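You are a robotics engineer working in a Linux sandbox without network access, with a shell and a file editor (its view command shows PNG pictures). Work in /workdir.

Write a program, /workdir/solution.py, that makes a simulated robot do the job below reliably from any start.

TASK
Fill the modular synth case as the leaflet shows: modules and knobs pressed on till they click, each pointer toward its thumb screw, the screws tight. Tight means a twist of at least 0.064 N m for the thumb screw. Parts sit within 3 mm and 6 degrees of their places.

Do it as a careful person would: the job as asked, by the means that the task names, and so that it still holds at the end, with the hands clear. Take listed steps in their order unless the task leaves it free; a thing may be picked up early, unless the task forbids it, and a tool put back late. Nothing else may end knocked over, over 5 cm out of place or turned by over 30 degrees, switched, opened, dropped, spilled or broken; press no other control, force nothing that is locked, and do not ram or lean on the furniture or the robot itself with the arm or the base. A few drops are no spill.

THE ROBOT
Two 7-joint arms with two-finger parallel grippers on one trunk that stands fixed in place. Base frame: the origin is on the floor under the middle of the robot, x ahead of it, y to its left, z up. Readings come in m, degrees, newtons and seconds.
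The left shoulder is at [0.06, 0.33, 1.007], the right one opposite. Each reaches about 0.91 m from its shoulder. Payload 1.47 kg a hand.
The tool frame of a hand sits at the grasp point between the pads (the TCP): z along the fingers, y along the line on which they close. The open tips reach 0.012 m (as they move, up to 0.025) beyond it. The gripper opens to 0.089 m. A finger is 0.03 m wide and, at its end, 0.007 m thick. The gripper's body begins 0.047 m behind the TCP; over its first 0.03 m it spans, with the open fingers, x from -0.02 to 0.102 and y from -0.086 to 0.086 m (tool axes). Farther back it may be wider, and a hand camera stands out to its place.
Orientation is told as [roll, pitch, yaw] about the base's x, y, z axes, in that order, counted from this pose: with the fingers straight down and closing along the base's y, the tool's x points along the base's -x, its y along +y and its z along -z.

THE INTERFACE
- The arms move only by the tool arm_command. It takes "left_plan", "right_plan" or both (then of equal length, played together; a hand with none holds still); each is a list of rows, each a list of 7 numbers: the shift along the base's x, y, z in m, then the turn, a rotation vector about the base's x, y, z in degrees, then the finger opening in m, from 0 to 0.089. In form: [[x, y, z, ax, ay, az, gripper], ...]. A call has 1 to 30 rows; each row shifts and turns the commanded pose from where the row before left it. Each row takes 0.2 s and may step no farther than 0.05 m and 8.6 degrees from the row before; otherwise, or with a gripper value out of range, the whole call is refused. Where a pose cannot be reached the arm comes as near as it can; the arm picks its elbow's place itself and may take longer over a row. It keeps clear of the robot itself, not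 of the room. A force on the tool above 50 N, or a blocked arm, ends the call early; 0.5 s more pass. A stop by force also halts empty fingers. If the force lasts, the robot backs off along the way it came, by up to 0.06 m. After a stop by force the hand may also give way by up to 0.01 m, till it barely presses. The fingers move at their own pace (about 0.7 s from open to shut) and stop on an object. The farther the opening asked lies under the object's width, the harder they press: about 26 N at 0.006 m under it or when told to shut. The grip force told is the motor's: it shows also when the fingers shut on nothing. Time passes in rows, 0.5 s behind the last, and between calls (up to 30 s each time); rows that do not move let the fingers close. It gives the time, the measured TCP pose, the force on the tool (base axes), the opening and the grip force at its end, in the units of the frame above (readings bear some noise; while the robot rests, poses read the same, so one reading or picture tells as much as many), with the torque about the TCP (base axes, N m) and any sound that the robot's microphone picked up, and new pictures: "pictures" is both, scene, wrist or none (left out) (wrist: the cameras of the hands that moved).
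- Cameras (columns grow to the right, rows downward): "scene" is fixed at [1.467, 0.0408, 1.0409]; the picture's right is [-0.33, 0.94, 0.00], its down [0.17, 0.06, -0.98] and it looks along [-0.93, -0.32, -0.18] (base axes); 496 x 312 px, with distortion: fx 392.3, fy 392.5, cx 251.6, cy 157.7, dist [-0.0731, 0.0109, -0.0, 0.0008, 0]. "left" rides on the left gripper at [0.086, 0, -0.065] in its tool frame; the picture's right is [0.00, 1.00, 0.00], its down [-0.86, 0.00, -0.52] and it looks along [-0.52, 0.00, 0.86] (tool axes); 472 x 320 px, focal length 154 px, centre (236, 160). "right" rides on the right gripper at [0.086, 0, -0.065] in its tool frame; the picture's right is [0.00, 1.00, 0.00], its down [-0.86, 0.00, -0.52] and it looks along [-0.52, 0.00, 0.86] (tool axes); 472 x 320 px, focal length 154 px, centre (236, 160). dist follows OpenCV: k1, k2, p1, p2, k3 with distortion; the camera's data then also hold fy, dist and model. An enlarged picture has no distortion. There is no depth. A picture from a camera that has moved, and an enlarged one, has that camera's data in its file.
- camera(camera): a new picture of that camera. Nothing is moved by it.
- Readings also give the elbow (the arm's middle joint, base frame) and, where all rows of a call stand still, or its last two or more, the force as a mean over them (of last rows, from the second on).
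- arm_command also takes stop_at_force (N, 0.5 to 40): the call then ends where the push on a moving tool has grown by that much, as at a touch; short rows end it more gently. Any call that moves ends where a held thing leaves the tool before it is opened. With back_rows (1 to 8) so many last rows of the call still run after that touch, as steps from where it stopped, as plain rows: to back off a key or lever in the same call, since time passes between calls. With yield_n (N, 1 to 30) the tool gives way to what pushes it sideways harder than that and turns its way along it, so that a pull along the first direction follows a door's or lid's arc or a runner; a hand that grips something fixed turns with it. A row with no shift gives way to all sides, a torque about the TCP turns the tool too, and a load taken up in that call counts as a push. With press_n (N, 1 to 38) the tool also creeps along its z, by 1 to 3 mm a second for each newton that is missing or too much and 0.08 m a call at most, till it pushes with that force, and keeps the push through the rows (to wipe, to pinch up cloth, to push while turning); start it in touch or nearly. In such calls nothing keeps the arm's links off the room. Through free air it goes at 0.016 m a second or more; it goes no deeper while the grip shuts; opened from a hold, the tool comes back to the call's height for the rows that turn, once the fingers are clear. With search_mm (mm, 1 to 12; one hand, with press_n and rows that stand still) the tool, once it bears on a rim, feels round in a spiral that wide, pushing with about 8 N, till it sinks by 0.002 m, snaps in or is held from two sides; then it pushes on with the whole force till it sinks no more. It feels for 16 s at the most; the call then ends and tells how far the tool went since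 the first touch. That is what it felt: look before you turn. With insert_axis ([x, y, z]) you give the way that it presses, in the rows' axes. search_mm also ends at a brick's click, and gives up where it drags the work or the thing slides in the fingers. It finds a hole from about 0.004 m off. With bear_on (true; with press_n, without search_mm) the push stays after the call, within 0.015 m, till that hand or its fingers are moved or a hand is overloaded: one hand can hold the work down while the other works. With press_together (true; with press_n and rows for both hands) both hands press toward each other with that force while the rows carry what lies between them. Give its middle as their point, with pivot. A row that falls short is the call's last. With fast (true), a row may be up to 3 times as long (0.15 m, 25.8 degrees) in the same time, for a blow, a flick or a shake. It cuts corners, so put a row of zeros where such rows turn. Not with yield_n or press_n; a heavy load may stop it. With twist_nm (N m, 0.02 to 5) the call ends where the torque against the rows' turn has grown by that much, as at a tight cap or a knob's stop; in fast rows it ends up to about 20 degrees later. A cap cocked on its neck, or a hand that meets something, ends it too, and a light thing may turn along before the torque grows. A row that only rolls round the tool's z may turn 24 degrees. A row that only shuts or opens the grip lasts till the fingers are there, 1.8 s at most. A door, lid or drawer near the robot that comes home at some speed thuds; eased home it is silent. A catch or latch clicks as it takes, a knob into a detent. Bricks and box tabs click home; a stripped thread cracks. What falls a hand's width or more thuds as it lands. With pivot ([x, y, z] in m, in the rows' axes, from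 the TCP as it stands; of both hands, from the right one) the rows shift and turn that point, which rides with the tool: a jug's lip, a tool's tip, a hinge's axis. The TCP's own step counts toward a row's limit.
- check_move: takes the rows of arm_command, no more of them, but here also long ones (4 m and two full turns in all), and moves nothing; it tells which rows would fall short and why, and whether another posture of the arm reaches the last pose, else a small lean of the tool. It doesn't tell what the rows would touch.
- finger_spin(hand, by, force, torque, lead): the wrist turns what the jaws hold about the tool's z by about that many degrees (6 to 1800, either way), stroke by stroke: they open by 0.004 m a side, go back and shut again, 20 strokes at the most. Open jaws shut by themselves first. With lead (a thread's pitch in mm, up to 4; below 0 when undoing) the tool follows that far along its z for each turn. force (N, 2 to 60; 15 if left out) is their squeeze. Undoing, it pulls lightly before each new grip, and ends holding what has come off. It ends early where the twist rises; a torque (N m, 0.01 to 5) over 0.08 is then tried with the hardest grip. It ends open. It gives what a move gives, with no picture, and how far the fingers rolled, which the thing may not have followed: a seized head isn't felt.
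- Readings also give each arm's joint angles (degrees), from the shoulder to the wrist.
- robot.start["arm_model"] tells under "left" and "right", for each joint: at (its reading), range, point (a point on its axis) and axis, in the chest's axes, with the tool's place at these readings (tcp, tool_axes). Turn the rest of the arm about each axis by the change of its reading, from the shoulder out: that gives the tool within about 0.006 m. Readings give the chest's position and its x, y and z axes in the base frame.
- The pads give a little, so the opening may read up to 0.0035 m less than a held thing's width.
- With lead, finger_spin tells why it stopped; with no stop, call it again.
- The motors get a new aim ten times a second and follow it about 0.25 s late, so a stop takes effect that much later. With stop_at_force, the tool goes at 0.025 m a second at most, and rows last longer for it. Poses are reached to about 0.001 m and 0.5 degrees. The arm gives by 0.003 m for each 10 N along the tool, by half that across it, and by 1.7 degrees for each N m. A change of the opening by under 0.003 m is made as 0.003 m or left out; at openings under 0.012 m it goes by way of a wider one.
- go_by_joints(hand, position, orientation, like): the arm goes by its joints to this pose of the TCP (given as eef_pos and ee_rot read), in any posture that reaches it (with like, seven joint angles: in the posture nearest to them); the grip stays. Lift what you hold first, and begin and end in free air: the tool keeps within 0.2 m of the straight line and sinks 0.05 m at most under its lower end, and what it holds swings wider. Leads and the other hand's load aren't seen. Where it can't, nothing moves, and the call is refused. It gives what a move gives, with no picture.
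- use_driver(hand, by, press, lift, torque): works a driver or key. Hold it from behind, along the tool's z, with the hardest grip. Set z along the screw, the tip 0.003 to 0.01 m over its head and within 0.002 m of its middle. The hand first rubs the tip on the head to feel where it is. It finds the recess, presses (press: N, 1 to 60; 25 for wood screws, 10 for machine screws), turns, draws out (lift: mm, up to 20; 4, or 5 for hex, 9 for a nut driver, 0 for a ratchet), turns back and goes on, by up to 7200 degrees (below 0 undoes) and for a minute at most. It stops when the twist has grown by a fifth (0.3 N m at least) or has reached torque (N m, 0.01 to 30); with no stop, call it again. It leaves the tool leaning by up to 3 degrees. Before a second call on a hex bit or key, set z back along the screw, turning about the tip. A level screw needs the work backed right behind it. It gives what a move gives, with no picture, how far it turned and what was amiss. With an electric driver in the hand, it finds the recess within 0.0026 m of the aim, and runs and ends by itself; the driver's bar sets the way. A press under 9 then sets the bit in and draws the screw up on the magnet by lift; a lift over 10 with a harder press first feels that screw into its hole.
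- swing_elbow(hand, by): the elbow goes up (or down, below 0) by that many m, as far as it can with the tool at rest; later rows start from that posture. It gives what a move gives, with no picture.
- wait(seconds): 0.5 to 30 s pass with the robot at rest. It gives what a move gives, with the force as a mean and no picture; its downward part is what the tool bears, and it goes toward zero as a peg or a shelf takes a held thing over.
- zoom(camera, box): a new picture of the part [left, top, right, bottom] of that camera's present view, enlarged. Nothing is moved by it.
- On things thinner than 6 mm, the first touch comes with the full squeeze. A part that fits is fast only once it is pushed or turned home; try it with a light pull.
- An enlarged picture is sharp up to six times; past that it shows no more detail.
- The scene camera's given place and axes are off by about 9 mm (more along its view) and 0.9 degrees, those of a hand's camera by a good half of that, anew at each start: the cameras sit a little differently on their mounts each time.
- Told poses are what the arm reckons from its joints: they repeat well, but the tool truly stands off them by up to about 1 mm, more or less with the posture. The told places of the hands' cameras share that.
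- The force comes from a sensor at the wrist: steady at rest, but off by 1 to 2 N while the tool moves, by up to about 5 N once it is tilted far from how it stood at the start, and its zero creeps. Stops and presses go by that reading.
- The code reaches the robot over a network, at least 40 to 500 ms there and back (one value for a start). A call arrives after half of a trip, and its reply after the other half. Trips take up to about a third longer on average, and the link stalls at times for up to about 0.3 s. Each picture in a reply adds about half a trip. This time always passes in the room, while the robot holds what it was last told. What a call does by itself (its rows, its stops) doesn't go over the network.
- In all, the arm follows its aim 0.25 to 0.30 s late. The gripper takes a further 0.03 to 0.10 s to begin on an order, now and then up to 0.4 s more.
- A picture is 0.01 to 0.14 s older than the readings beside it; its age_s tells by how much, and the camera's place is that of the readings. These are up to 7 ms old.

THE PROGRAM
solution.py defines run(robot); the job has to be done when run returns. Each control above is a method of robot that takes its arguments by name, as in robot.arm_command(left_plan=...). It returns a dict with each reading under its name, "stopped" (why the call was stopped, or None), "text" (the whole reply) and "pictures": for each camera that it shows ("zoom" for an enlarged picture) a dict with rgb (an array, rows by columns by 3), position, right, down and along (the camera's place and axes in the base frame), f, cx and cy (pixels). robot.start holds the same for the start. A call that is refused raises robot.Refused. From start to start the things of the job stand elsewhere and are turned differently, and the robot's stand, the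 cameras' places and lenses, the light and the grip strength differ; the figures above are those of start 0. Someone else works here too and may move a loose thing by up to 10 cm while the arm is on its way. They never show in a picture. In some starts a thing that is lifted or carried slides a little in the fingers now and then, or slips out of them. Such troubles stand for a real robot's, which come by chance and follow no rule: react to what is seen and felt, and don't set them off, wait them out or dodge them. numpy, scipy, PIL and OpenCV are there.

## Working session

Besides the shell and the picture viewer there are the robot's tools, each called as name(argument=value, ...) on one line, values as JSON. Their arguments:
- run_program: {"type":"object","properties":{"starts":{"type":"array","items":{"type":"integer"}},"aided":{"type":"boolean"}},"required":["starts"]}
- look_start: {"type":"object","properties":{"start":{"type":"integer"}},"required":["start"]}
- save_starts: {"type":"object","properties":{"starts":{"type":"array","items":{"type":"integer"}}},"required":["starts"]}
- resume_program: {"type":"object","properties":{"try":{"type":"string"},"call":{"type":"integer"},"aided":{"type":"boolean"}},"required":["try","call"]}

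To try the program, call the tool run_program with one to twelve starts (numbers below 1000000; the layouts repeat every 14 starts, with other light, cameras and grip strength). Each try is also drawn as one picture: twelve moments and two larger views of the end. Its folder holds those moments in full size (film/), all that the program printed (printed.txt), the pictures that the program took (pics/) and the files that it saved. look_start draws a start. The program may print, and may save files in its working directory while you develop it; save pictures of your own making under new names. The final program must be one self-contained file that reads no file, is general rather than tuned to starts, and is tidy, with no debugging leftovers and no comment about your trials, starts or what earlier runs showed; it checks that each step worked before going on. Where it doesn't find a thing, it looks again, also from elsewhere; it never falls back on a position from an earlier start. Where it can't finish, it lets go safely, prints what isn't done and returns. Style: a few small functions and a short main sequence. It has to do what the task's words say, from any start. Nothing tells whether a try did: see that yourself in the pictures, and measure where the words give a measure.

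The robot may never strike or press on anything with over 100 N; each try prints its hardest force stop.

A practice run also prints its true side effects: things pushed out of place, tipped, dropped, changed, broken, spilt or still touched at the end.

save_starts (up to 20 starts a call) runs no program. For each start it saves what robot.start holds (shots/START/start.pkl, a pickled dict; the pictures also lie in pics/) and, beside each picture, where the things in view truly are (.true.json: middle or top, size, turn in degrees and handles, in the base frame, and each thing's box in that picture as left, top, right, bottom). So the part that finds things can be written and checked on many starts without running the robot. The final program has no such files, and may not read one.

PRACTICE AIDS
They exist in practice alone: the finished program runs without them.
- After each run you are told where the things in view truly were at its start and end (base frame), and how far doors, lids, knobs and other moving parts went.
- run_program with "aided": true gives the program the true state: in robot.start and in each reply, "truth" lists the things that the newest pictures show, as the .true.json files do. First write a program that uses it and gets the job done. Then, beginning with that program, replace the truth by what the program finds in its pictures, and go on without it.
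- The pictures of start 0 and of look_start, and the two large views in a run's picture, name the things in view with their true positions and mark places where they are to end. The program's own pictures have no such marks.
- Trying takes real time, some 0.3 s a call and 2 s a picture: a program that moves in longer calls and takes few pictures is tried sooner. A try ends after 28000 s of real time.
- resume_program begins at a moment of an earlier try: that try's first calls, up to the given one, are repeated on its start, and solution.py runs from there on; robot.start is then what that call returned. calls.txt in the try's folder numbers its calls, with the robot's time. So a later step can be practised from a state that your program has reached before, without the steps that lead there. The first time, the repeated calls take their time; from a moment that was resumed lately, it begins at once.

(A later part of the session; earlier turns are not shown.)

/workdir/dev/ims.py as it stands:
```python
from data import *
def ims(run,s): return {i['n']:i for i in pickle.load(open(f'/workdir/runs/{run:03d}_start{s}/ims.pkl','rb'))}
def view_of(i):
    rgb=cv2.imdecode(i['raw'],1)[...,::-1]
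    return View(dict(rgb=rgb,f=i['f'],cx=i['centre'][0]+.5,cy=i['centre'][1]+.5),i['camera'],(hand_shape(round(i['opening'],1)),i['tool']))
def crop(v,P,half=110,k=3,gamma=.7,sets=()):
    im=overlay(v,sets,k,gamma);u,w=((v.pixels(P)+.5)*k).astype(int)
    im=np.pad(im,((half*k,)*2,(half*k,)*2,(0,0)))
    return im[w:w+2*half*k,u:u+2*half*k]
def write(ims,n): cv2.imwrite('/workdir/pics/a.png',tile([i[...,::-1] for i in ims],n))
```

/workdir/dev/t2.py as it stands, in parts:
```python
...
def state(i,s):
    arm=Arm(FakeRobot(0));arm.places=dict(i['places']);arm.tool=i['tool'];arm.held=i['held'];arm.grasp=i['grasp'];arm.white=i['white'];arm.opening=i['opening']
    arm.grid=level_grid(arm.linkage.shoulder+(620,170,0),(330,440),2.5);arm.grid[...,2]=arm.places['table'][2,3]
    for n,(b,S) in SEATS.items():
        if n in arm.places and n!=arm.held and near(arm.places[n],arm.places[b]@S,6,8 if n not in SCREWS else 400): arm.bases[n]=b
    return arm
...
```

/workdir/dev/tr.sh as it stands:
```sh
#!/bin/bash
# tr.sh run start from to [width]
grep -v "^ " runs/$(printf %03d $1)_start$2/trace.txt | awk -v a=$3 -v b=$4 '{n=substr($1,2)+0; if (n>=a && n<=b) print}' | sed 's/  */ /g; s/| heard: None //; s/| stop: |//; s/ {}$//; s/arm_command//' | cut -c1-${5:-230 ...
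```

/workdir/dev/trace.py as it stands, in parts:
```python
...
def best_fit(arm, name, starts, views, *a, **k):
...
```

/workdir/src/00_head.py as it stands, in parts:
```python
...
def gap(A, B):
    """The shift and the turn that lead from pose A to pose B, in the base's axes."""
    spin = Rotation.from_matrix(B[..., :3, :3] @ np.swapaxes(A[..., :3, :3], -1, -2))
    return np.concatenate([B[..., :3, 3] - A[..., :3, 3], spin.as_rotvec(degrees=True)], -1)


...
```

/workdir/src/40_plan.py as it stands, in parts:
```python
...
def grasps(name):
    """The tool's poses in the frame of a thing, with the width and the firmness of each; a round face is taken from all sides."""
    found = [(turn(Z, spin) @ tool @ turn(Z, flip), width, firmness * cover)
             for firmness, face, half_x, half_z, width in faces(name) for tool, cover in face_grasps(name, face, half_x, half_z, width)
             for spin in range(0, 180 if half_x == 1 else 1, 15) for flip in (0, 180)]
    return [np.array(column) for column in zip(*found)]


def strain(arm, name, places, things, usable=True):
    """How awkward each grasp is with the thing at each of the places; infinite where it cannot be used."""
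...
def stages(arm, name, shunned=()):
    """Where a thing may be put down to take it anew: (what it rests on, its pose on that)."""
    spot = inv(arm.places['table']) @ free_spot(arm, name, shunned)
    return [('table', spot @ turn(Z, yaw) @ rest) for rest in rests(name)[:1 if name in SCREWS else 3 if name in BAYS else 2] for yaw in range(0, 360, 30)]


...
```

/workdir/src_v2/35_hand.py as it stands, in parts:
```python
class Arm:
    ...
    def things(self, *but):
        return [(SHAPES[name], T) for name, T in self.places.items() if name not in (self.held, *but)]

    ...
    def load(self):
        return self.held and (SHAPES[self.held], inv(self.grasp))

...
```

View /workdir/pics/a.png

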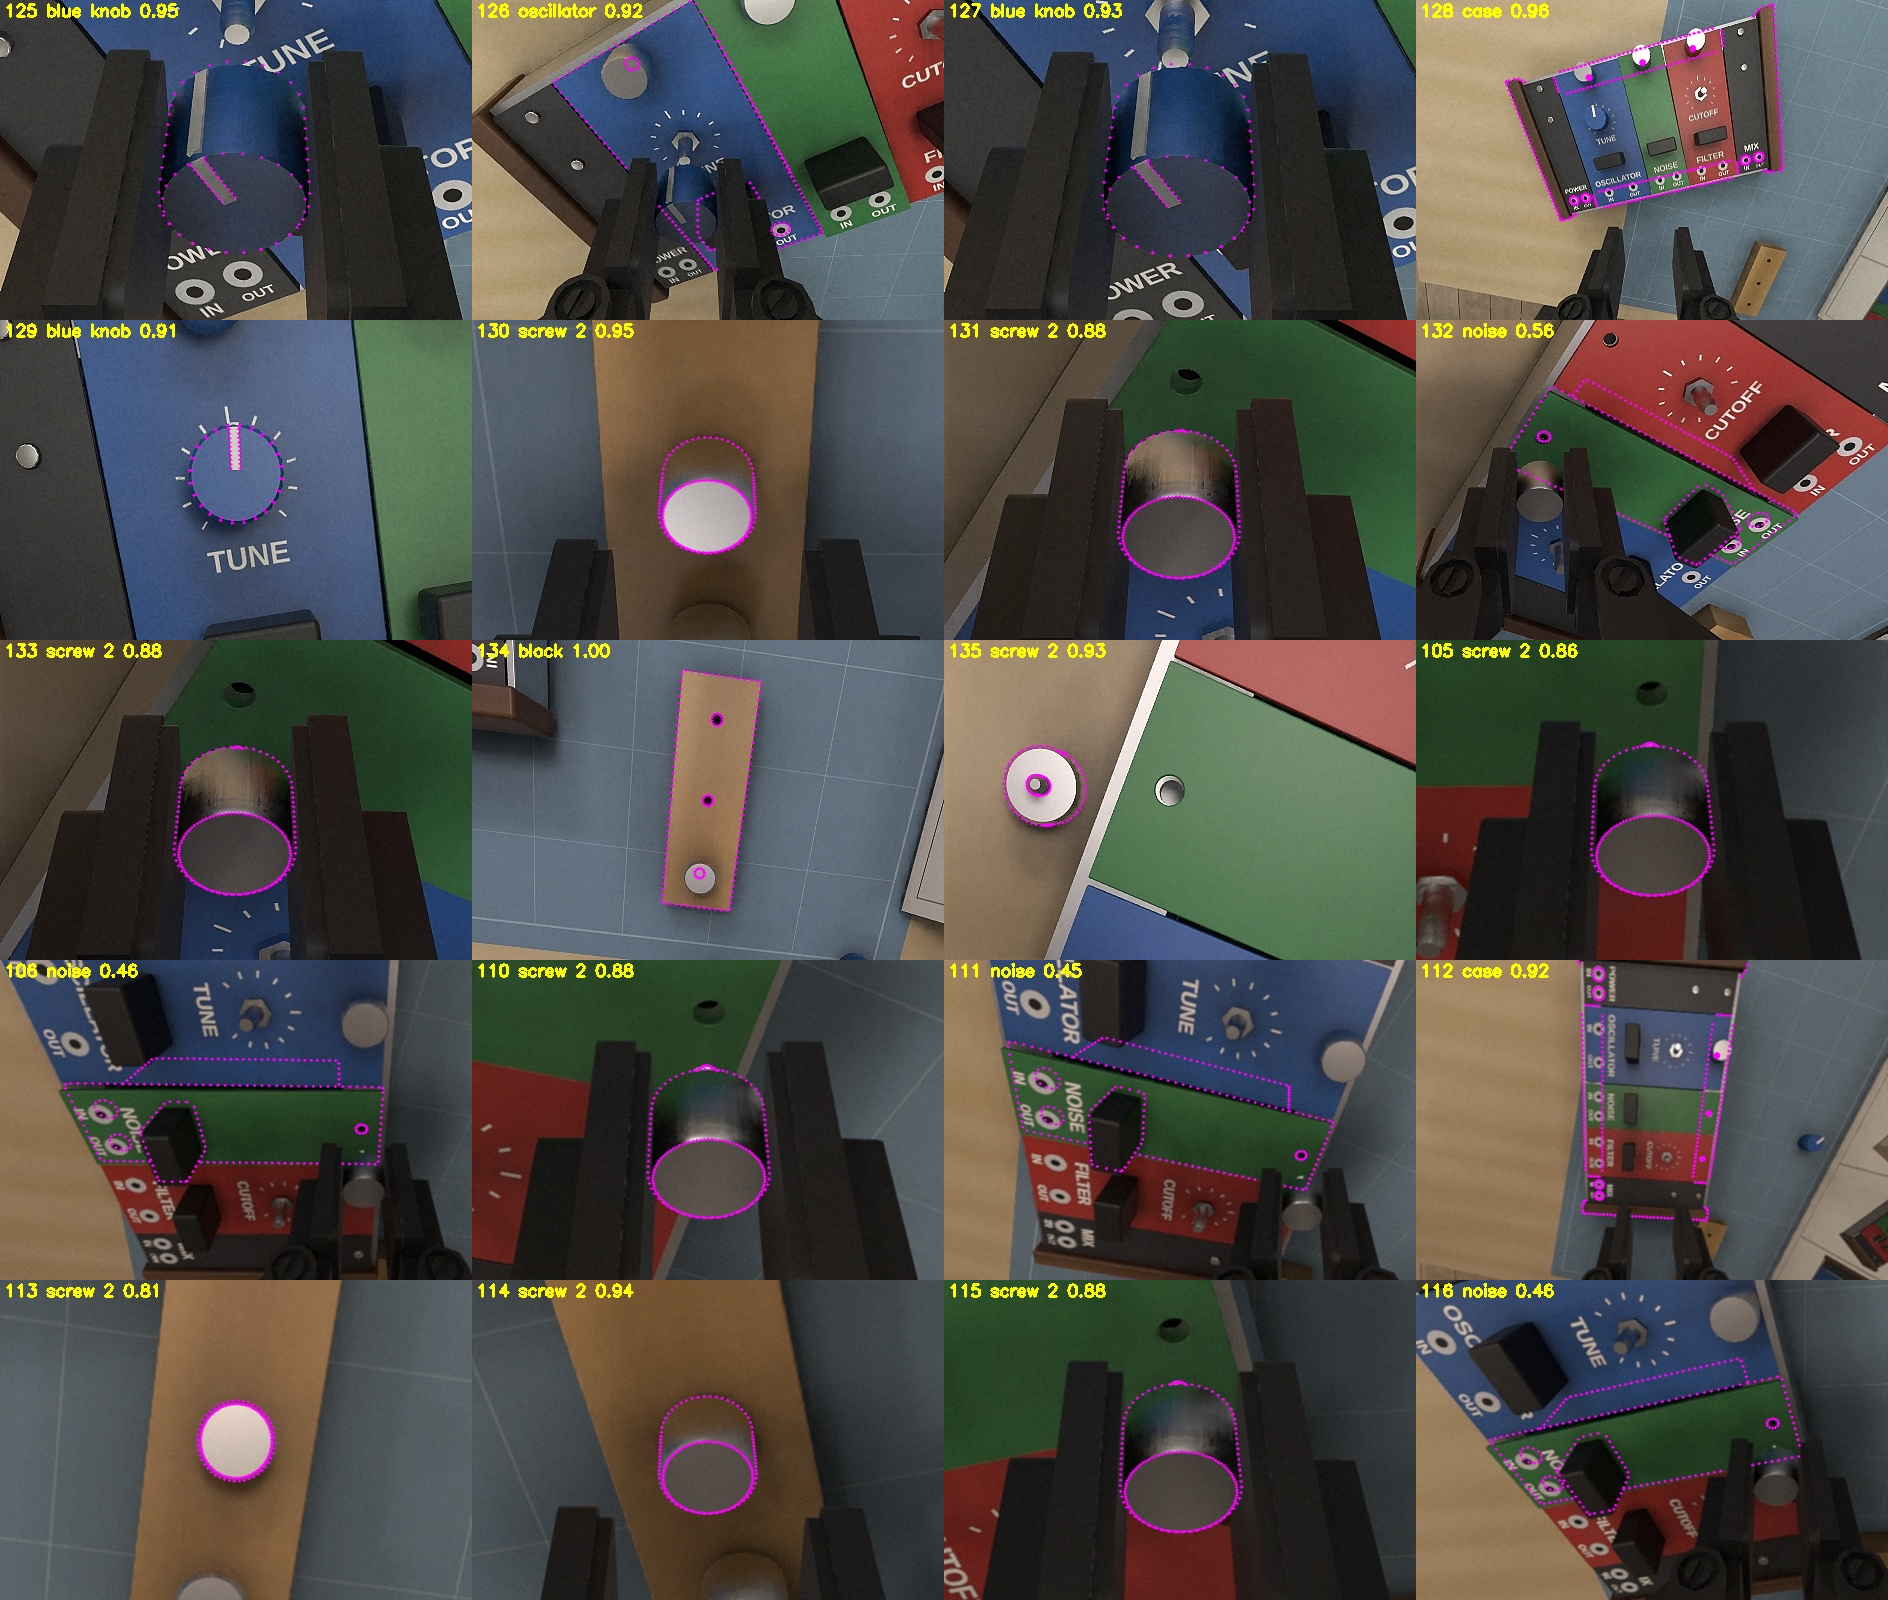

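```bash
cd /workdir && grep -c "heard: .*pop" runs/0{1[5-9],20}*/trace.txt | grep -v ":0"; grep -h -o "heard: [a-z][^F]*" runs/0{1[5-9],20}*/trace.txt | sort | uniq -c; for s in 0 3 6 5 1; do awk '/bring_case/{on=1} /fasten/{on=0} on' runs/020_start$s/trace.txt | grep "stop:\|fit" | sed 's/ w 0.*//; s/  */ /g' | cut -c1-200; echo; done
```

```text
runs/020_start0/trace.txt:1
runs/020_start1/trace.txt:1
      2 heard: pop 
     68 heard: snap 
      2 heard: thud 
      1 heard: thud, thud 
[263 t527] fit 95 case 0.98 [ 758.6 -197.7 751.2] d [-0.1 0.1 0.1 -0. -0. 0. ]
[267 t534] fit 96 noise 0.87 [ 760.4 -202.3 763.1] d [-0.4 -0.1 0. 0. -0. 0.1]
[270 t542] * arm_command {} | stop: | heard: None F [9.8, -3.5, -1.7] T [-0.15, -0.31, -0.07] p [0.6617, -0.2023, 0.8]
[271 t543] * arm_command {'yield_n': 2} | stop: | heard: None F [-0.9, -3.1, 4.1] T [-0.07, 0.13, 0.03] p [0.662, -0.2021, 0.8]
[276 t550] fit 97 case 0.88 [ 680.9 -188.7 751.2] d [ 2.2 0.3 -2.8 0.8 0.9 -0.9]

[296 t569] fit 117 case 0.97 [ 740.7 -107.8 751. ] d [ 0.4 -0.3 -0.1 0. 0. 0. ]
[300 t576] fit 118 noise 0.91 [ 746. -107.3 763.2] d [ 0.2 0.3 0.1 0. 0. -0.3]
[303 t583] * arm_command {} | stop: | heard: None F [9.7, 0.7, -0.1] T [0.04, -0.14, -0.37] p [0.6624, -0.1442, 0.7994]
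[304 t584] * arm_command {'yield_n': 2} | stop: | heard: None F [2.1, -2.0, 1.5] T [-0.2, 0.12, -0.1] p [0.6625, -0.1438, 0.7994]
[309 t590] fit 119 case 0.93 [ 661.4 -123.4 751.4] d [ 2.3 0.5 -0.9 -0.3 0.9 -0.3]

[233 t461] fit 91 case 0.91 [ 748. -198.8 751.4] d [-0.2 0.2 -0.1 -0. -0. -0.1]
[238 t470] fit 92 noise 0.81 [ 742.4 -200.5 763.5] d [-1.1 -0.7 0. 0. -0. 0.2]
[241 t478] * arm_command {} | stop: | heard: None F [8.4, -7.9, 0.2] T [-0.31, -0.38, 0.01] p [0.6838, -0.139, 0.7995]
[242 t479] * arm_command {'yield_n': 2} | stop: | heard: None F [0.8, -3.9, 1.7] T [-0.19, 0.13, -0.1] p [0.6839, -0.139, 0.7995]
[247 t486] fit 93 case 0.91 [ 695.5 -159. 751.8] d [ 2.7 -0.6 -1.9 1. 0.8 0.1]

[227 t426] * go_by_joints {'hand': 'right', 'position': [0.6239207951659285, -0.22383955907005434, 0.8917920420142457], 'orientation': [0.0, 15.000000000000009, -169.33680157888034], 'like': [10.67527
[228 t426] fit 90 case 0.97 [ 702. -209.1 751.7] d [ 0.4 0.1 0.5 -0. -0. 0.1]
[232 t434] fit 91 noise 0.90 [ 701.3 -214.9 763.5] d [ 0.1 -0.6 -0.1 -0. 0. 0.2]
[235 t440] * arm_command {} | stop: | heard: None F [10.7, 0.0, 0.2] T [0.07, -0.33, -0.04] p [0.662, -0.2137, 0.7991]
[236 t441] * arm_command {'yield_n': 2} | stop: | heard: None F [2.7, -1.6, 2.1] T [0.05, 0.01, -0.01] p [0.662, -0.2137, 0.7991]
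[241 t448] fit 92 case 0.95 [ 684.2 -210.1 751.6] d [ 0.5 0.8 -1.9 -0.1 1.2 -0.4]

[199 t354] * arm_command {} | stop: | heard: None F [-6.7, -3.5, -1.1] T [-0.03, -0.24, 0.97] p [0.4885, -0.2564, 0.853]
[201 t360] fit 87 case 0.88 [ 744.6 -173.5 751.4] d [ 0. 0. 0.1 -0. -0. -0.1]
[207 t369] fit 88 noise 0.84 [ 739.7 -174.7 763.5] d [-0.2 -0.6 0.1 0. 0. 0.1]
[210 t375] * arm_command {} | stop: | heard: None F [9.3, -2.5, 0.2] T [-0.08, -0.22, 0.44] p [0.694, -0.1499, 0.7996]
[211 t376] * arm_command {'yield_n': 2} | stop: | heard: None F [-0.9, -2.6, 2.7] T [-0.15, 0.01, 0.12] p [0.6945, -0.1499, 0.7996]
[216 t381] fit 89 case 0.92 [ 706.4 -169.5 751.5] d [ 3.8 0.5 -1.2 0.5 0.7 0.9]
```

```bash
cd /workdir && dev/tr.sh 20 8 205 570 170 | grep  "plan\|TROUBLE\|touch\|left the\|F \[-\?[0-9][0-9]\|fit.*screw . [01]" | sed 's/{.stop_at_force.: 3} | stop: stopped in row//' | cut -c1-150 | head -90
```

```text
[205 t421] *  {'stop_at_force': 25} | stop: stopped in row 8 : touch | heard: snap F [0.3, 1.1, -0.4] T [0.08, 0.0, -0.01] p [0.7567, -0.0384, 0.8041]
[217 t441] fit 117 screw 1 0.93 [556.4 36.7 737.3] d [ 1.4 4.2 -1.6 0. 0. 10.8]
[217 t441] plan screw 1 w16 c0.35 t10@178 > t75@-90 block [ 560.6 -254.4 769.9] True 1.1s
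[221 t450] fit 118 screw 1 0.89 [556.3 36.5 737.3] d [-0.1 -0.2 0. -0. 0. 0.4]
[222 t454] *   9 : touch F [0.4, 0.1, 0.7] T [-0.04, 0.0, 0.0] p [0.5758, 0.0363, 0.7574] w 0.0252 q [31.0, 53.3, 3.8, 71.1, 3.
[226 t461] *  {} | stop: stopped in row 13 : the held thing left the tool F [-0.5, 0.3, -0.1] T [-0.07, -0.05, 0.05] p [0.5496, -0.1847, 0.7972] w 0.0
[226 t461] !! TROUBLE a move was stopped in row 13 (right hand): the held thing left the tool; the commanded pose is now the measured one
[254 t513] fit 122 screw 1 0.56 [ 529.9 -151.8 739.7] d [ -0. 0.8 -0.1 0. -0. 168. ]
[256 t517] fit 123 screw 1 0.64 [ 530.5 -152.2 739.8] d [ 0.6 0.3 0. 0. 0. -13.3]
[259 t522] fit 124 screw 1 0.54 [ 763.8 -350.4 755.8] d [ 1.4 -2.9 0. -0. -0. 64.4]
[261 t526] fit 125 screw 1 0.49 [ 756.6 -345.5 753.2] d [ -5.8 2. -2.5 -80.1 78. 106. ]
[263 t530] fit 126 screw 1 0.57 [ 631.8 -280.7 753.2] d [ -3.2 -3.2 -2.5 -96.9 -44.2 95. ]
[265 t534] fit 127 screw 1 0.56 [ 631.2 -277.9 753.2] d [ -3.7 -0.3 -2.5 -96.6 -46. 96.2]
[267 t538] fit 128 screw 1 0.64 [798. 5. 779.5] d [ 0.5 10. 2.6 -11.6 103. -87.7]
[269 t541] fit 129 screw 1 0.47 [798.9 -6.9 779.5] d [ 1.5 -1.9 2.6 -41.9 86. -59.3]
[272 t548] fit 130 screw 1 0.43 [ 968.7 -448.1 737.2] d [ -6.2 -23.1 0. -0. -0. 159. ]
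[272 t548] plan screw 1 none
[272 t548] !! TROUBLE no grasp takes the screw 1 there
[280 t563] fit 132 screw 1 0.63 [797.7 5.5 779.4] d [ -0.2 0.5 -0. -0. 0. -102.7]
[282 t567] fit 133 screw 1 0.51 [800.7 7.3 779.4] d [ 2.7 2.3 -0. 0. 0. -155.5]
[299 t612] fit 146 screw 1 0.89 [ 631.7 -282.4 737.2] d [ -5.7 0.1 -2.5 -97.5 -38.3 90.7]
[299 t612] plan screw 1 w16 c0.35 t10@171 > t75@-75 block [ 520.4 -255.6 770.1] True 0.2s
[303 t620] fit 147 screw 1 0.90 [ 631.7 -282.1 737.3] d [-0. 0.3 0.1 -0. 0. 0.6]
[304 t623] *   9 : touch F [-0.1, 0.0, 0.9] T [-0.03, -0.02, -0.01] p [0.6515, -0.2843, 0.7573] w 0.0248 q [-0.4, 46.5, 5.4, 83
[324 t655] fit 152 screw 2 0.62 [ 529.8 -151.7 739.7] d [ 2.3 3.3 2.5 -38.8 81.9 -20.7]
[326 t659] fit 153 screw 2 0.73 [ 530.3 -152.5 739.8] d [ 2.8 2.5 2.6 -104.5 -24.2 96.8]
[326 t659] plan screw 2 none
[326 t659] !! TROUBLE no grasp takes the screw 2 there
[334 t680] fit 155 screw 2 0.61 [ 530.8 -152. 739.7] d [ 0.5 0.5 -0.1 0. -0. 12.4]
[336 t684] fit 156 screw 2 0.71 [ 530. -152.1 739.8] d [-0.3 0.3 0. -0. 0. -1.2]
[336 t684] plan screw 2 none
[336 t684] !! TROUBLE no grasp takes the screw 2 there
[344 t705] fit 158 screw 2 0.46 [ 530.6 -151.8 739.7] d [ 0.6 0.3 -0.1 -0. -0. -127.8]
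[346 t709] fit 159 screw 2 0.65 [ 530.3 -152.3 739.8] d [ 0.3 -0.1 -0. -0. -0. -179.8]
[363 t753] fit 171 screw 2 0.59 [ 530.7 -152.3 739.8] d [ 0.8 0.2 0. 0. 0. -13.1]
[365 t757] fit 172 screw 2 0.67 [ 530.4 -152.2 739.8] d [ 0.5 0.3 0.1 -0. 0. -127.6]
[367 t761] fit 173 screw 2 0.69 [ 760.4 -349.1 753.1] d [ -2. -1.5 -2.6 -89.5 84.1 122.4]
[369 t764] fit 174 screw 2 0.39 [ 763.8 -348.6 755.8] d [ 1.4 -1.1 0. 0. -0. -12.4]
[371 t768] fit 175 screw 2 0.61 [798.2 5.3 779.5] d [ -1.7 0.3 2.6 76.4 -47.9 10.1]
[373 t772] fit 176 screw 2 0.48 [798.9 -6.2 779.5] d [ -1.1 -11.1 2.6 -11.4 -103. -87.6]
[375 t778] fit 177 screw 2 0.54 [ 977.5 -389.6 737.1] d [17.5 -4.6 -0.1 0. 0. -0.8]
[377 t782] fit 178 screw 2 0.35 [ 968.4 -394.6 737.2] d [ 8.4 -9.6 0. 0. 0. 115.3]
[380 t788] fit 179 screw 2 0.48 [ 967.3 -451.2 737.1] d [-15.2 -23.6 -2.7 42.1 85.9 59.2]
[380 t788] plan screw 2 w16 c1.00 t0@-38 > t0@0 table [532.1 -59.3 754.4] False 9.2s
[384 t806] fit 180 screw 2 0.49 [ 761.2 -349. 753.1] d [ 0.8 0.1 -0. 0. 0. 1.4]
[384 t806] !! TROUBLE the screw 2 is no longer where it was
[393 t820] fit 182 screw 2 0.54 [ 763.7 -350.4 755.8] d [ 3.3 -1.3 2.7 -39.6 102.7 102.8]
[396 t826] fit 183 screw 2 0.47 [ 764.5 -349.1 753.1] d [ 4.1 -0. 0. 0. -0. -171.6]
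[413 t872] fit 195 screw 2 0.91 [ 760.5 -348.7 737.1] d [ -4.4 3.8 -2.6 -88.6 84.5 121.9]
[413 t872] plan screw 2 w16 c1.00 t10@-49 > t10@90 table [528.7 -60.6 756.2] False 9.5s
[417 t891] fit 196 screw 2 0.92 [ 761. -348.9 737.3] d [ 0.5 -0.1 0.2 -0. -0. 0.5]
[418 t894] *   10 : touch F [-0.7, -0.3, 0.6] T [-0.02, -0.04, -0.02] p [0.7618, -0.3489, 0.7571] w 0.0248 q [-7.7, 57.5, 13.1,
[429 t915] *   7 : touch F [-0.4, 0.2, 0.8] T [0.01, -0.03, -0.03] p [0.5291, -0.0614, 0.7578] w 0.0161 q [39.0, 30.1, -11.1, 1
[435 t924] fit 198 screw 2 0.51 [534.5 -58.5 739.8] d [ 5.2 3.2 2.5 -74.6 -59.6 59.6]
[437 t928] fit 199 screw 2 0.99 [532.7 -63.3 737.2] d [ 3.4 -1.6 -0. 0.3 -0.1 0.2]
[437 t928] plan screw 2 w16 c0.35 t10@-90 > t75@-60 block [ 480.2 -257.3 770.1] True 0.2s
[441 t936] fit 200 screw 2 0.93 [532.8 -63.1 737.3] d [ 0. 0.1 0.1 0. -0. -0.2]
[442 t939] *   9 : touch F [-0.9, -0.2, 0.5] T [-0.02, -0.08, -0.01] p [0.5326, -0.0437, 0.7574] w 0.0248 q [34.4, 35.9, -0.7, 
[464 t975] fit 205 screw 3 0.50 [ 529.9 -151.7 739.7] d [ 2.4 3.3 2.6 10.5 97.3 -68.9]
[466 t979] fit 206 screw 3 0.63 [ 530. -152.3 739.8] d [ 2.6 2.7 2.6 -20.7 90.1 -40. ]
[483 t1012] fit 207 screw 3 0.55 [ 529.6 -151.9 739.7] d [ -0.3 0.6 -0.1 0. 0. 167.2]
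[485 t1016] fit 208 screw 3 0.63 [ 530.2 -152.4 739.8] d [ 0.3 0.1 0. 0. 0. 103.3]
[487 t1020] fit 209 screw 3 0.61 [798.1 4.5 779.5] d [ 0.7 9.5 2.6 -78.6 -78.8 105.1]
[489 t1024] fit 210 screw 3 0.49 [801.1 3.8 779.5] d [ 3.7 8.8 2.7 -57.4 72.6 -40.5]
[491 t1030] fit 211 screw 3 0.54 [ 985.5 -397.6 737.1] d [ 25.6 -12.6 -0. -0. -0. -179.7]
[493 t1034] fit 212 screw 3 0.37 [ 969. -394.9 737.2] d [ 9.1 -9.9 0. -0. -0. 120.3]
[496 t1041] fit 213 screw 3 0.38 [ 970.9 -455.5 737.2] d [ -4.1 -28. 0.1 -0. -0. 159.4]
[501 t1054] plan screw 3 none
[501 t1054] !! TROUBLE no grasp takes the screw 3 there
[509 t1076] fit 217 screw 3 0.59 [ 529.6 -152.3 739.7] d [-0.6 0.1 -0.1 0. -0. 89.2]
[511 t1080] fit 218 screw 3 0.65 [ 530. -152.2 739.8] d [ -0.2 0.2 0. -0. -0. -65.8]
[528 t1114] fit 219 screw 3 0.58 [ 530.8 -152.4 739.8] d [ 0.9 0.2 -0. 0. 0. -0.1]
[530 t1118] fit 220 screw 3 0.73 [ 530.3 -152.2 739.8] d [ 0.4 0.3 0.1 -0. 0. -128.1]
[530 t1118] plan screw 3 none
[530 t1118] !! TROUBLE no grasp takes the screw 3 there
[538 t1140] fit 222 screw 3 0.61 [ 530.8 -152.1 739.8] d [ 0.5 0.2 -0.1 -0. -0. -52.4]
[540 t1144] fit 223 screw 3 0.67 [ 530.1 -152.2 739.8] d [ -0.2 0. -0. -0. -0. -128.6]
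[557 t1194] fit 235 screw 3 0.56 [ 530.7 -152.3 739.7] d [ 0.8 0.2 -0. 0. 0. -102.4]
[559 t1198] fit 236 screw 3 0.73 [ 530.5 -152.2 739.8] d [ 0.5 0.3 0. -0. 0. 0.1]
[559 t1198] plan screw 3 none
[559 t1198] !! TROUBLE no grasp takes the screw 3 there
[567 t1220] fit 238 screw 3 0.53 [ 530.6 -152.5 739.7] d [ 0.2 -0.3 -0.1 -0. -0. -89.9]
[569 t1224] fit 239 screw 3 0.74 [ 530. -152.3 739.6] d [ -0.5 -0.2 -0.1 0. -0. 102. ]
[569 t1224] plan screw 3 none
[569 t1224] !! TROUBLE no grasp takes the screw 3 there
```

View /workdir/runs/020_start8/film.png

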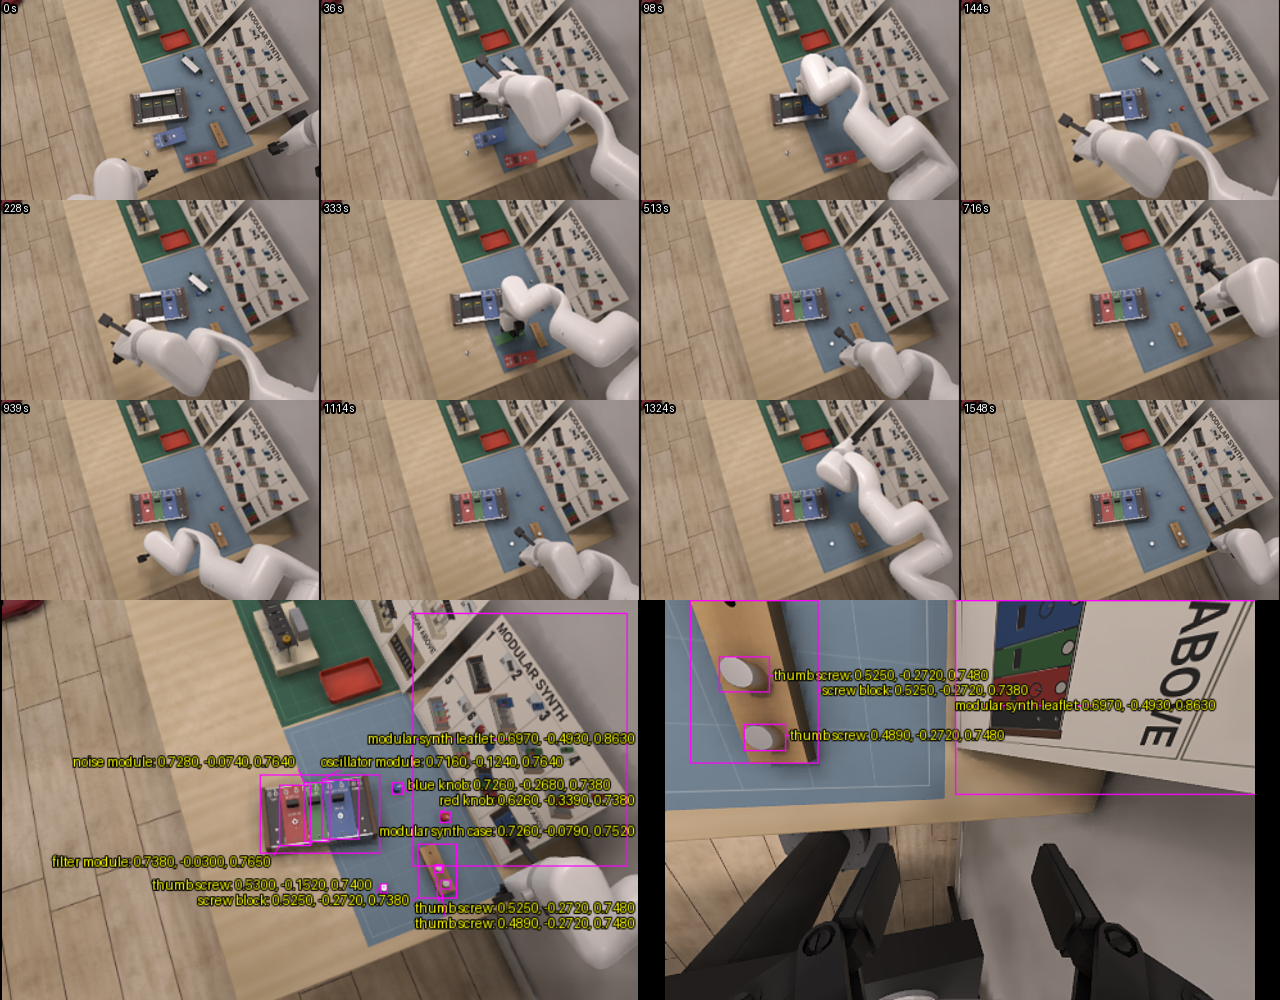

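```bash
cd /workdir/dev && cat >> surv.py <<'E'
def surveys(run,s): return [(S['call'],[view_of(v) for v in S['views']]) for S in pickle.load(open(f'/workdir/runs/{run:03d}_start{s}/surveys.pkl','rb'))]
E
cat > t5.py <<'E'
from t2 import *
I=ims(20,8)
arm=state(I[239],8);arm.bases.update({'screw 1':'block','screw 2':'block'})
for call,views in surveys(20,8):
    T,sh=best_fit(arm,'leaflet',[arm.places['leaflet']],views,(20,20,.5,.01,.01,5))
    T,sh=best_fit(arm,'leaflet',[T],views,(20,20,.5,.01,.01,5))
    print(call,gap(arm.places['leaflet'],T).round(1),round(sh,2))
name='screw 3';arm.places[name]=I[239]['T']
G,w,f=grasps(name)
taking=strain(arm,name,[arm.places[name]],arm.things(name))[0]
ok=np.isfinite(taking);print(ok.sum(),np.unique(np.c_[np.degrees(np.arccos(-G[ok,2,2])).round(),w[ok],f[ok].round(2)],axis=0))
st=stages(arm,name);c=strain(arm,name,[arm.places[b]@T for b,T in st],arm.things(name))
ok=np.isfinite(c).any(0);print(ok.sum(),np.unique(np.c_[np.degrees(np.arccos(-G[ok,2,2])).round(),w[ok],f[ok].round(2)],axis=0).tolist())
E
python t5.py; cd ..; grep "F \[" runs/020_start8/trace.txt | grep -v "stop_at_force\|yield" | cut -c1-60,200-420 | head -20
```

```text
27 [ 4.1  0.6  0.8  0.   0.  -0. ] 0.9
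78 [3.5 0.7 1.  0.  0.  0. ] 0.85
116 [3.2 1.  1.  0.  0.  0.1] 0.88
252 [4.  0.9 1.  0.  0.  0.1] 0.87
297 [ 3.2  1.   0.5  0.   0.  -0. ] 0.85
361 [3.6 1.1 0.5 0.  0.  0. ] 0.81
411 [ 3.6  0.9  0.5  0.   0.  -0.1] 0.79
481 [2.7 1.1 1.  0.  0.  0. ] 0.85
526 [3.2 0.7 0.5 0.  0.  0. ] 0.8
555 [3.4 1.  0.4 0.  0.  0. ] 0.77
594 [ 2.7  1.1  0.4  0.   0.  -0. ] 0.81
639 [-0.6 -5.7 -0.3 -0.  -0.   0.4] 0.75
683 [ 0.7 -5.7 -0.2 -0.  -0.   0.4] 0.78
57 [[120.    16.     0.55]
 [130.    16.     0.55]
 [140.    16.     0.54]]
[5 t18]   * go_by_joints {'hand': 'right', 'position': [0.553718461446686, 4.735209780393405, 99.11060994752089, 37.018684133122534, 23.23097158214524, -51.23692325141249]} | stop:  | heard: None F [0.5, -0.3, 0.8] T [-0.04, 0.08, 0.06] p [0.5549, 0.1654, 1.0307] w 0.0889 q [37.8,
[86 t186]   * go_by_joints {'hand': 'right', 'position': [0.'like': [2.114222580828551, 63.04859143129237, 0.44202470830958823, 47.02212537291514, 2.2734365664651146, 49.47151034661876, 158.4435595348476]} | stop:  | heard: None F [0.5, -0.2, 0.3] T [0.01, 0.1, 0.01] p [0.8499, -0
[96 t204]   * go_by_joints {'hand': 'right', 'position': [0.31008774294, 25.458111623566516, 0.00018060174938924455, 100.58310508021721, -0.0003939110276552184, 38.961755839639835, -0.0016413818427427813]} | stop:  | heard: None F [0.0, 0.0, 0.3] T [-0.02, 0.01, -0.01] p [0.6525, 
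[130 t284]   * go_by_joints {'hand': 'right', 'position': [05.85276341301943, 1.8029958576842666, 119.82111230559603, 20.99401588184038, 41.364388545662756, -86.7413591767347]} | stop:  | heard: None F [0.5, -0.2, -0.2] T [0.02, 0.08, 0.01] p [0.5388, -0.126, 0.8265] w 0.0119 q [1
[226 t461]   * arm_command {} | stop: stopped in row 13 : th 85.2, -20.7, 82.7, 100.0] {}
[258 t522]   * go_by_joints {'hand': 'right', 'position': [09417929861308, 28.733095340293318, 5.920345488225056e-05, 101.8960697197328, -0.00019506165887810614, 34.373807494612294, -0.001800230093481198]} | stop:  | heard: None F [-0.2, -0.5, 0.2] T [0.06, -0.02, 0.01] p [0.6943,
[271 t548]   * go_by_joints {'hand': 'right', 'position': [0ke': [11.426554543963721, 70.61173027964402, -10.51304145187684, 45.73759852807418, -60.76775329960858, 47.544093514402824, 38.544793975826295]} | stop:  | heard: None F [-0.2, 0.0, 0.2] T [0.01, 0.0, 0.01] p [0.8795, -0.
[321 t652]   * go_by_joints {'hand': 'right', 'position': [0148816486225, -10.581617840759233, 0.0021289747809719816, 155.18987241926655, -0.004465525439805134, 20.394717854834486, 0.001683044507320843]} | stop:  | heard: None F [-0.2, -0.5, 0.0] T [0.04, -0.02, 0.01] p [0.4533, -
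[379 t788]   * go_by_joints {'hand': 'right', 'position': [0like': [10.69111495767492, 72.80964992315437, -10.15056717547056, 40.23740584924955, -58.52671685633499, 49.15201338583682, 34.793587739542595]} | stop:  | heard: None F [-0.2, 0.2, -0.1] T [-0.06, -0.02, -0.02] p [0.8875
[395 t826]   * go_by_joints {'hand': 'right', 'position': [0ke': [-4.943364538730432, 31.752509798680563, 0.1963663694852409, 96.54701406879484, 1.2289528900984943, 36.733006016357685, -64.13071759070455]} | stop:  | heard: None F [-0.3, -0.1, -0.2] T [-0.01, -0.04, -0.02] p [0.71
[448 t952]   * go_by_joints {'hand': 'right', 'position': [0], 'like': [43.98748862334396, 22.16230372917419, -2.8386661402141957, 132.65568160385948, -72.90300427056833, 80.26037492603007, 154.71669538162695]} | stop:  | heard: None F [-0.8, 0.1, -0.3] T [-0.04, -0.03, 0.05] p [0
[461 t973]   * go_by_joints {'hand': 'right', 'position': [012658828717, -10.56270790555295, 0.0021273324191790803, 155.18178075391054, -0.004467078629481251, 20.383899584985553, 0.0016839165133928351]} | stop:  | heard: None F [-0.2, -0.1, 0.2] T [-0.02, -0.01, -0.03] p [0.4532, 
[495 t1041]   * go_by_joints {'hand': 'right', 'position': ['like': [11.279208464726784, 70.00025997328196, -10.448365737498545, 45.94612760281875, -60.565122021062436, 47.71579207633485, 38.06362141558724]} | stop:  | heard: None F [-0.5, 0.6, -0.4] T [-0.11, -0.07, -0.02] p [0.8
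[500 t1054]   * go_by_joints {'hand': 'right', 'position': [ike': [-20.79059527685567, -14.248566079619836, 0.8290851897189131, 158.53305284092872, -55.51095625350336, 30.43110805345929, 44.91611306304617]} | stop:  | heard: None F [-0.8, 0.2, -0.3] T [-0.08, -0.09, 0.03] p [0.381
[608 t1324]   * go_by_joints {'hand': 'right', 'position': ['like': [10.960328125433751, 69.88709752853212, -10.26137573684932, 44.54884534591906, -59.61580876178245, 48.41530406064411, 36.3122947496027]} | stop:  | heard: None F [-0.8, -0.3, -0.3] T [-0.05, -0.07, 0.05] p [0.8821
[613 t1338]   * go_by_joints {'hand': 'right', 'position': [ike': [-20.701840428516654, -15.068759824842674, 0.946545181844327, 158.5566849984345, -54.30776376143063, 30.957548825031104, 43.732843590557856]} | stop:  | heard: None F [-0.7, 0.3, -0.6] T [-0.11, -0.08, 0.0] p [0.382
[647 t1424]   * go_by_joints {'hand': 'right', 'position': [, 'like': [-24.149499958194074, -12.06600798480274, -0.22624339781111213, 158.43007517353007, 4.126531037247906, 18.745917196894748, -69.05413988587235]} | stop:  | heard: None F [-0.5, -0.2, -0.3] T [-0.02, -0.05, -0.04]
[695 t1533]   * go_by_joints {'hand': 'right', 'position': [, 'like': [-24.137908812210615, -11.879925298018087, -0.22722008326660922, 158.47140903503416, 4.168531980587408, 18.518702408820644, -69.08894106866369]} | stop:  | heard: None F [-0.5, -0.3, -0.4] T [0.0, -0.07, -0.03] 
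[698 t1541]   * go_by_joints {'hand': 'right', 'position': [ike': [-10.01880678483267, -6.202208227216401, -0.6813431305199067, 151.4575530952839, -75.5557225294757, 41.93633856670254, 68.7314707634034]} | stop:  | heard: None F [-1.2, 0.1, -0.5] T [-0.1, -0.12, 0.07] p [0.424, -0Traceback (most recent call last):
  File "/workdir/dev/t5.py", line 12, in <module>
    st=stages(arm,name);c=strain(arm,name,[arm.places[b]@T for b,T in st],arm.things(name))
  File "/workdir/src/40_plan.py", line 67, in stages
    spot = inv(arm.places['table']) @ free_spot(arm, name, shunned)
                                      ~~~~~~~~~^^^^^^^^^^^^^^^^^^^^
  File "/workdir/src/40_plan.py", line 58, in free_spot
    grid = grid[(grid[:, :2] @ arm.bench[:, :2].T + arm.bench[:, 2]).max(1) < -.6 * SHAPES[name].radius]
                               ~~~~~~~~~^^^^^^^
TypeError: 'NoneType' object is not subscriptable
```

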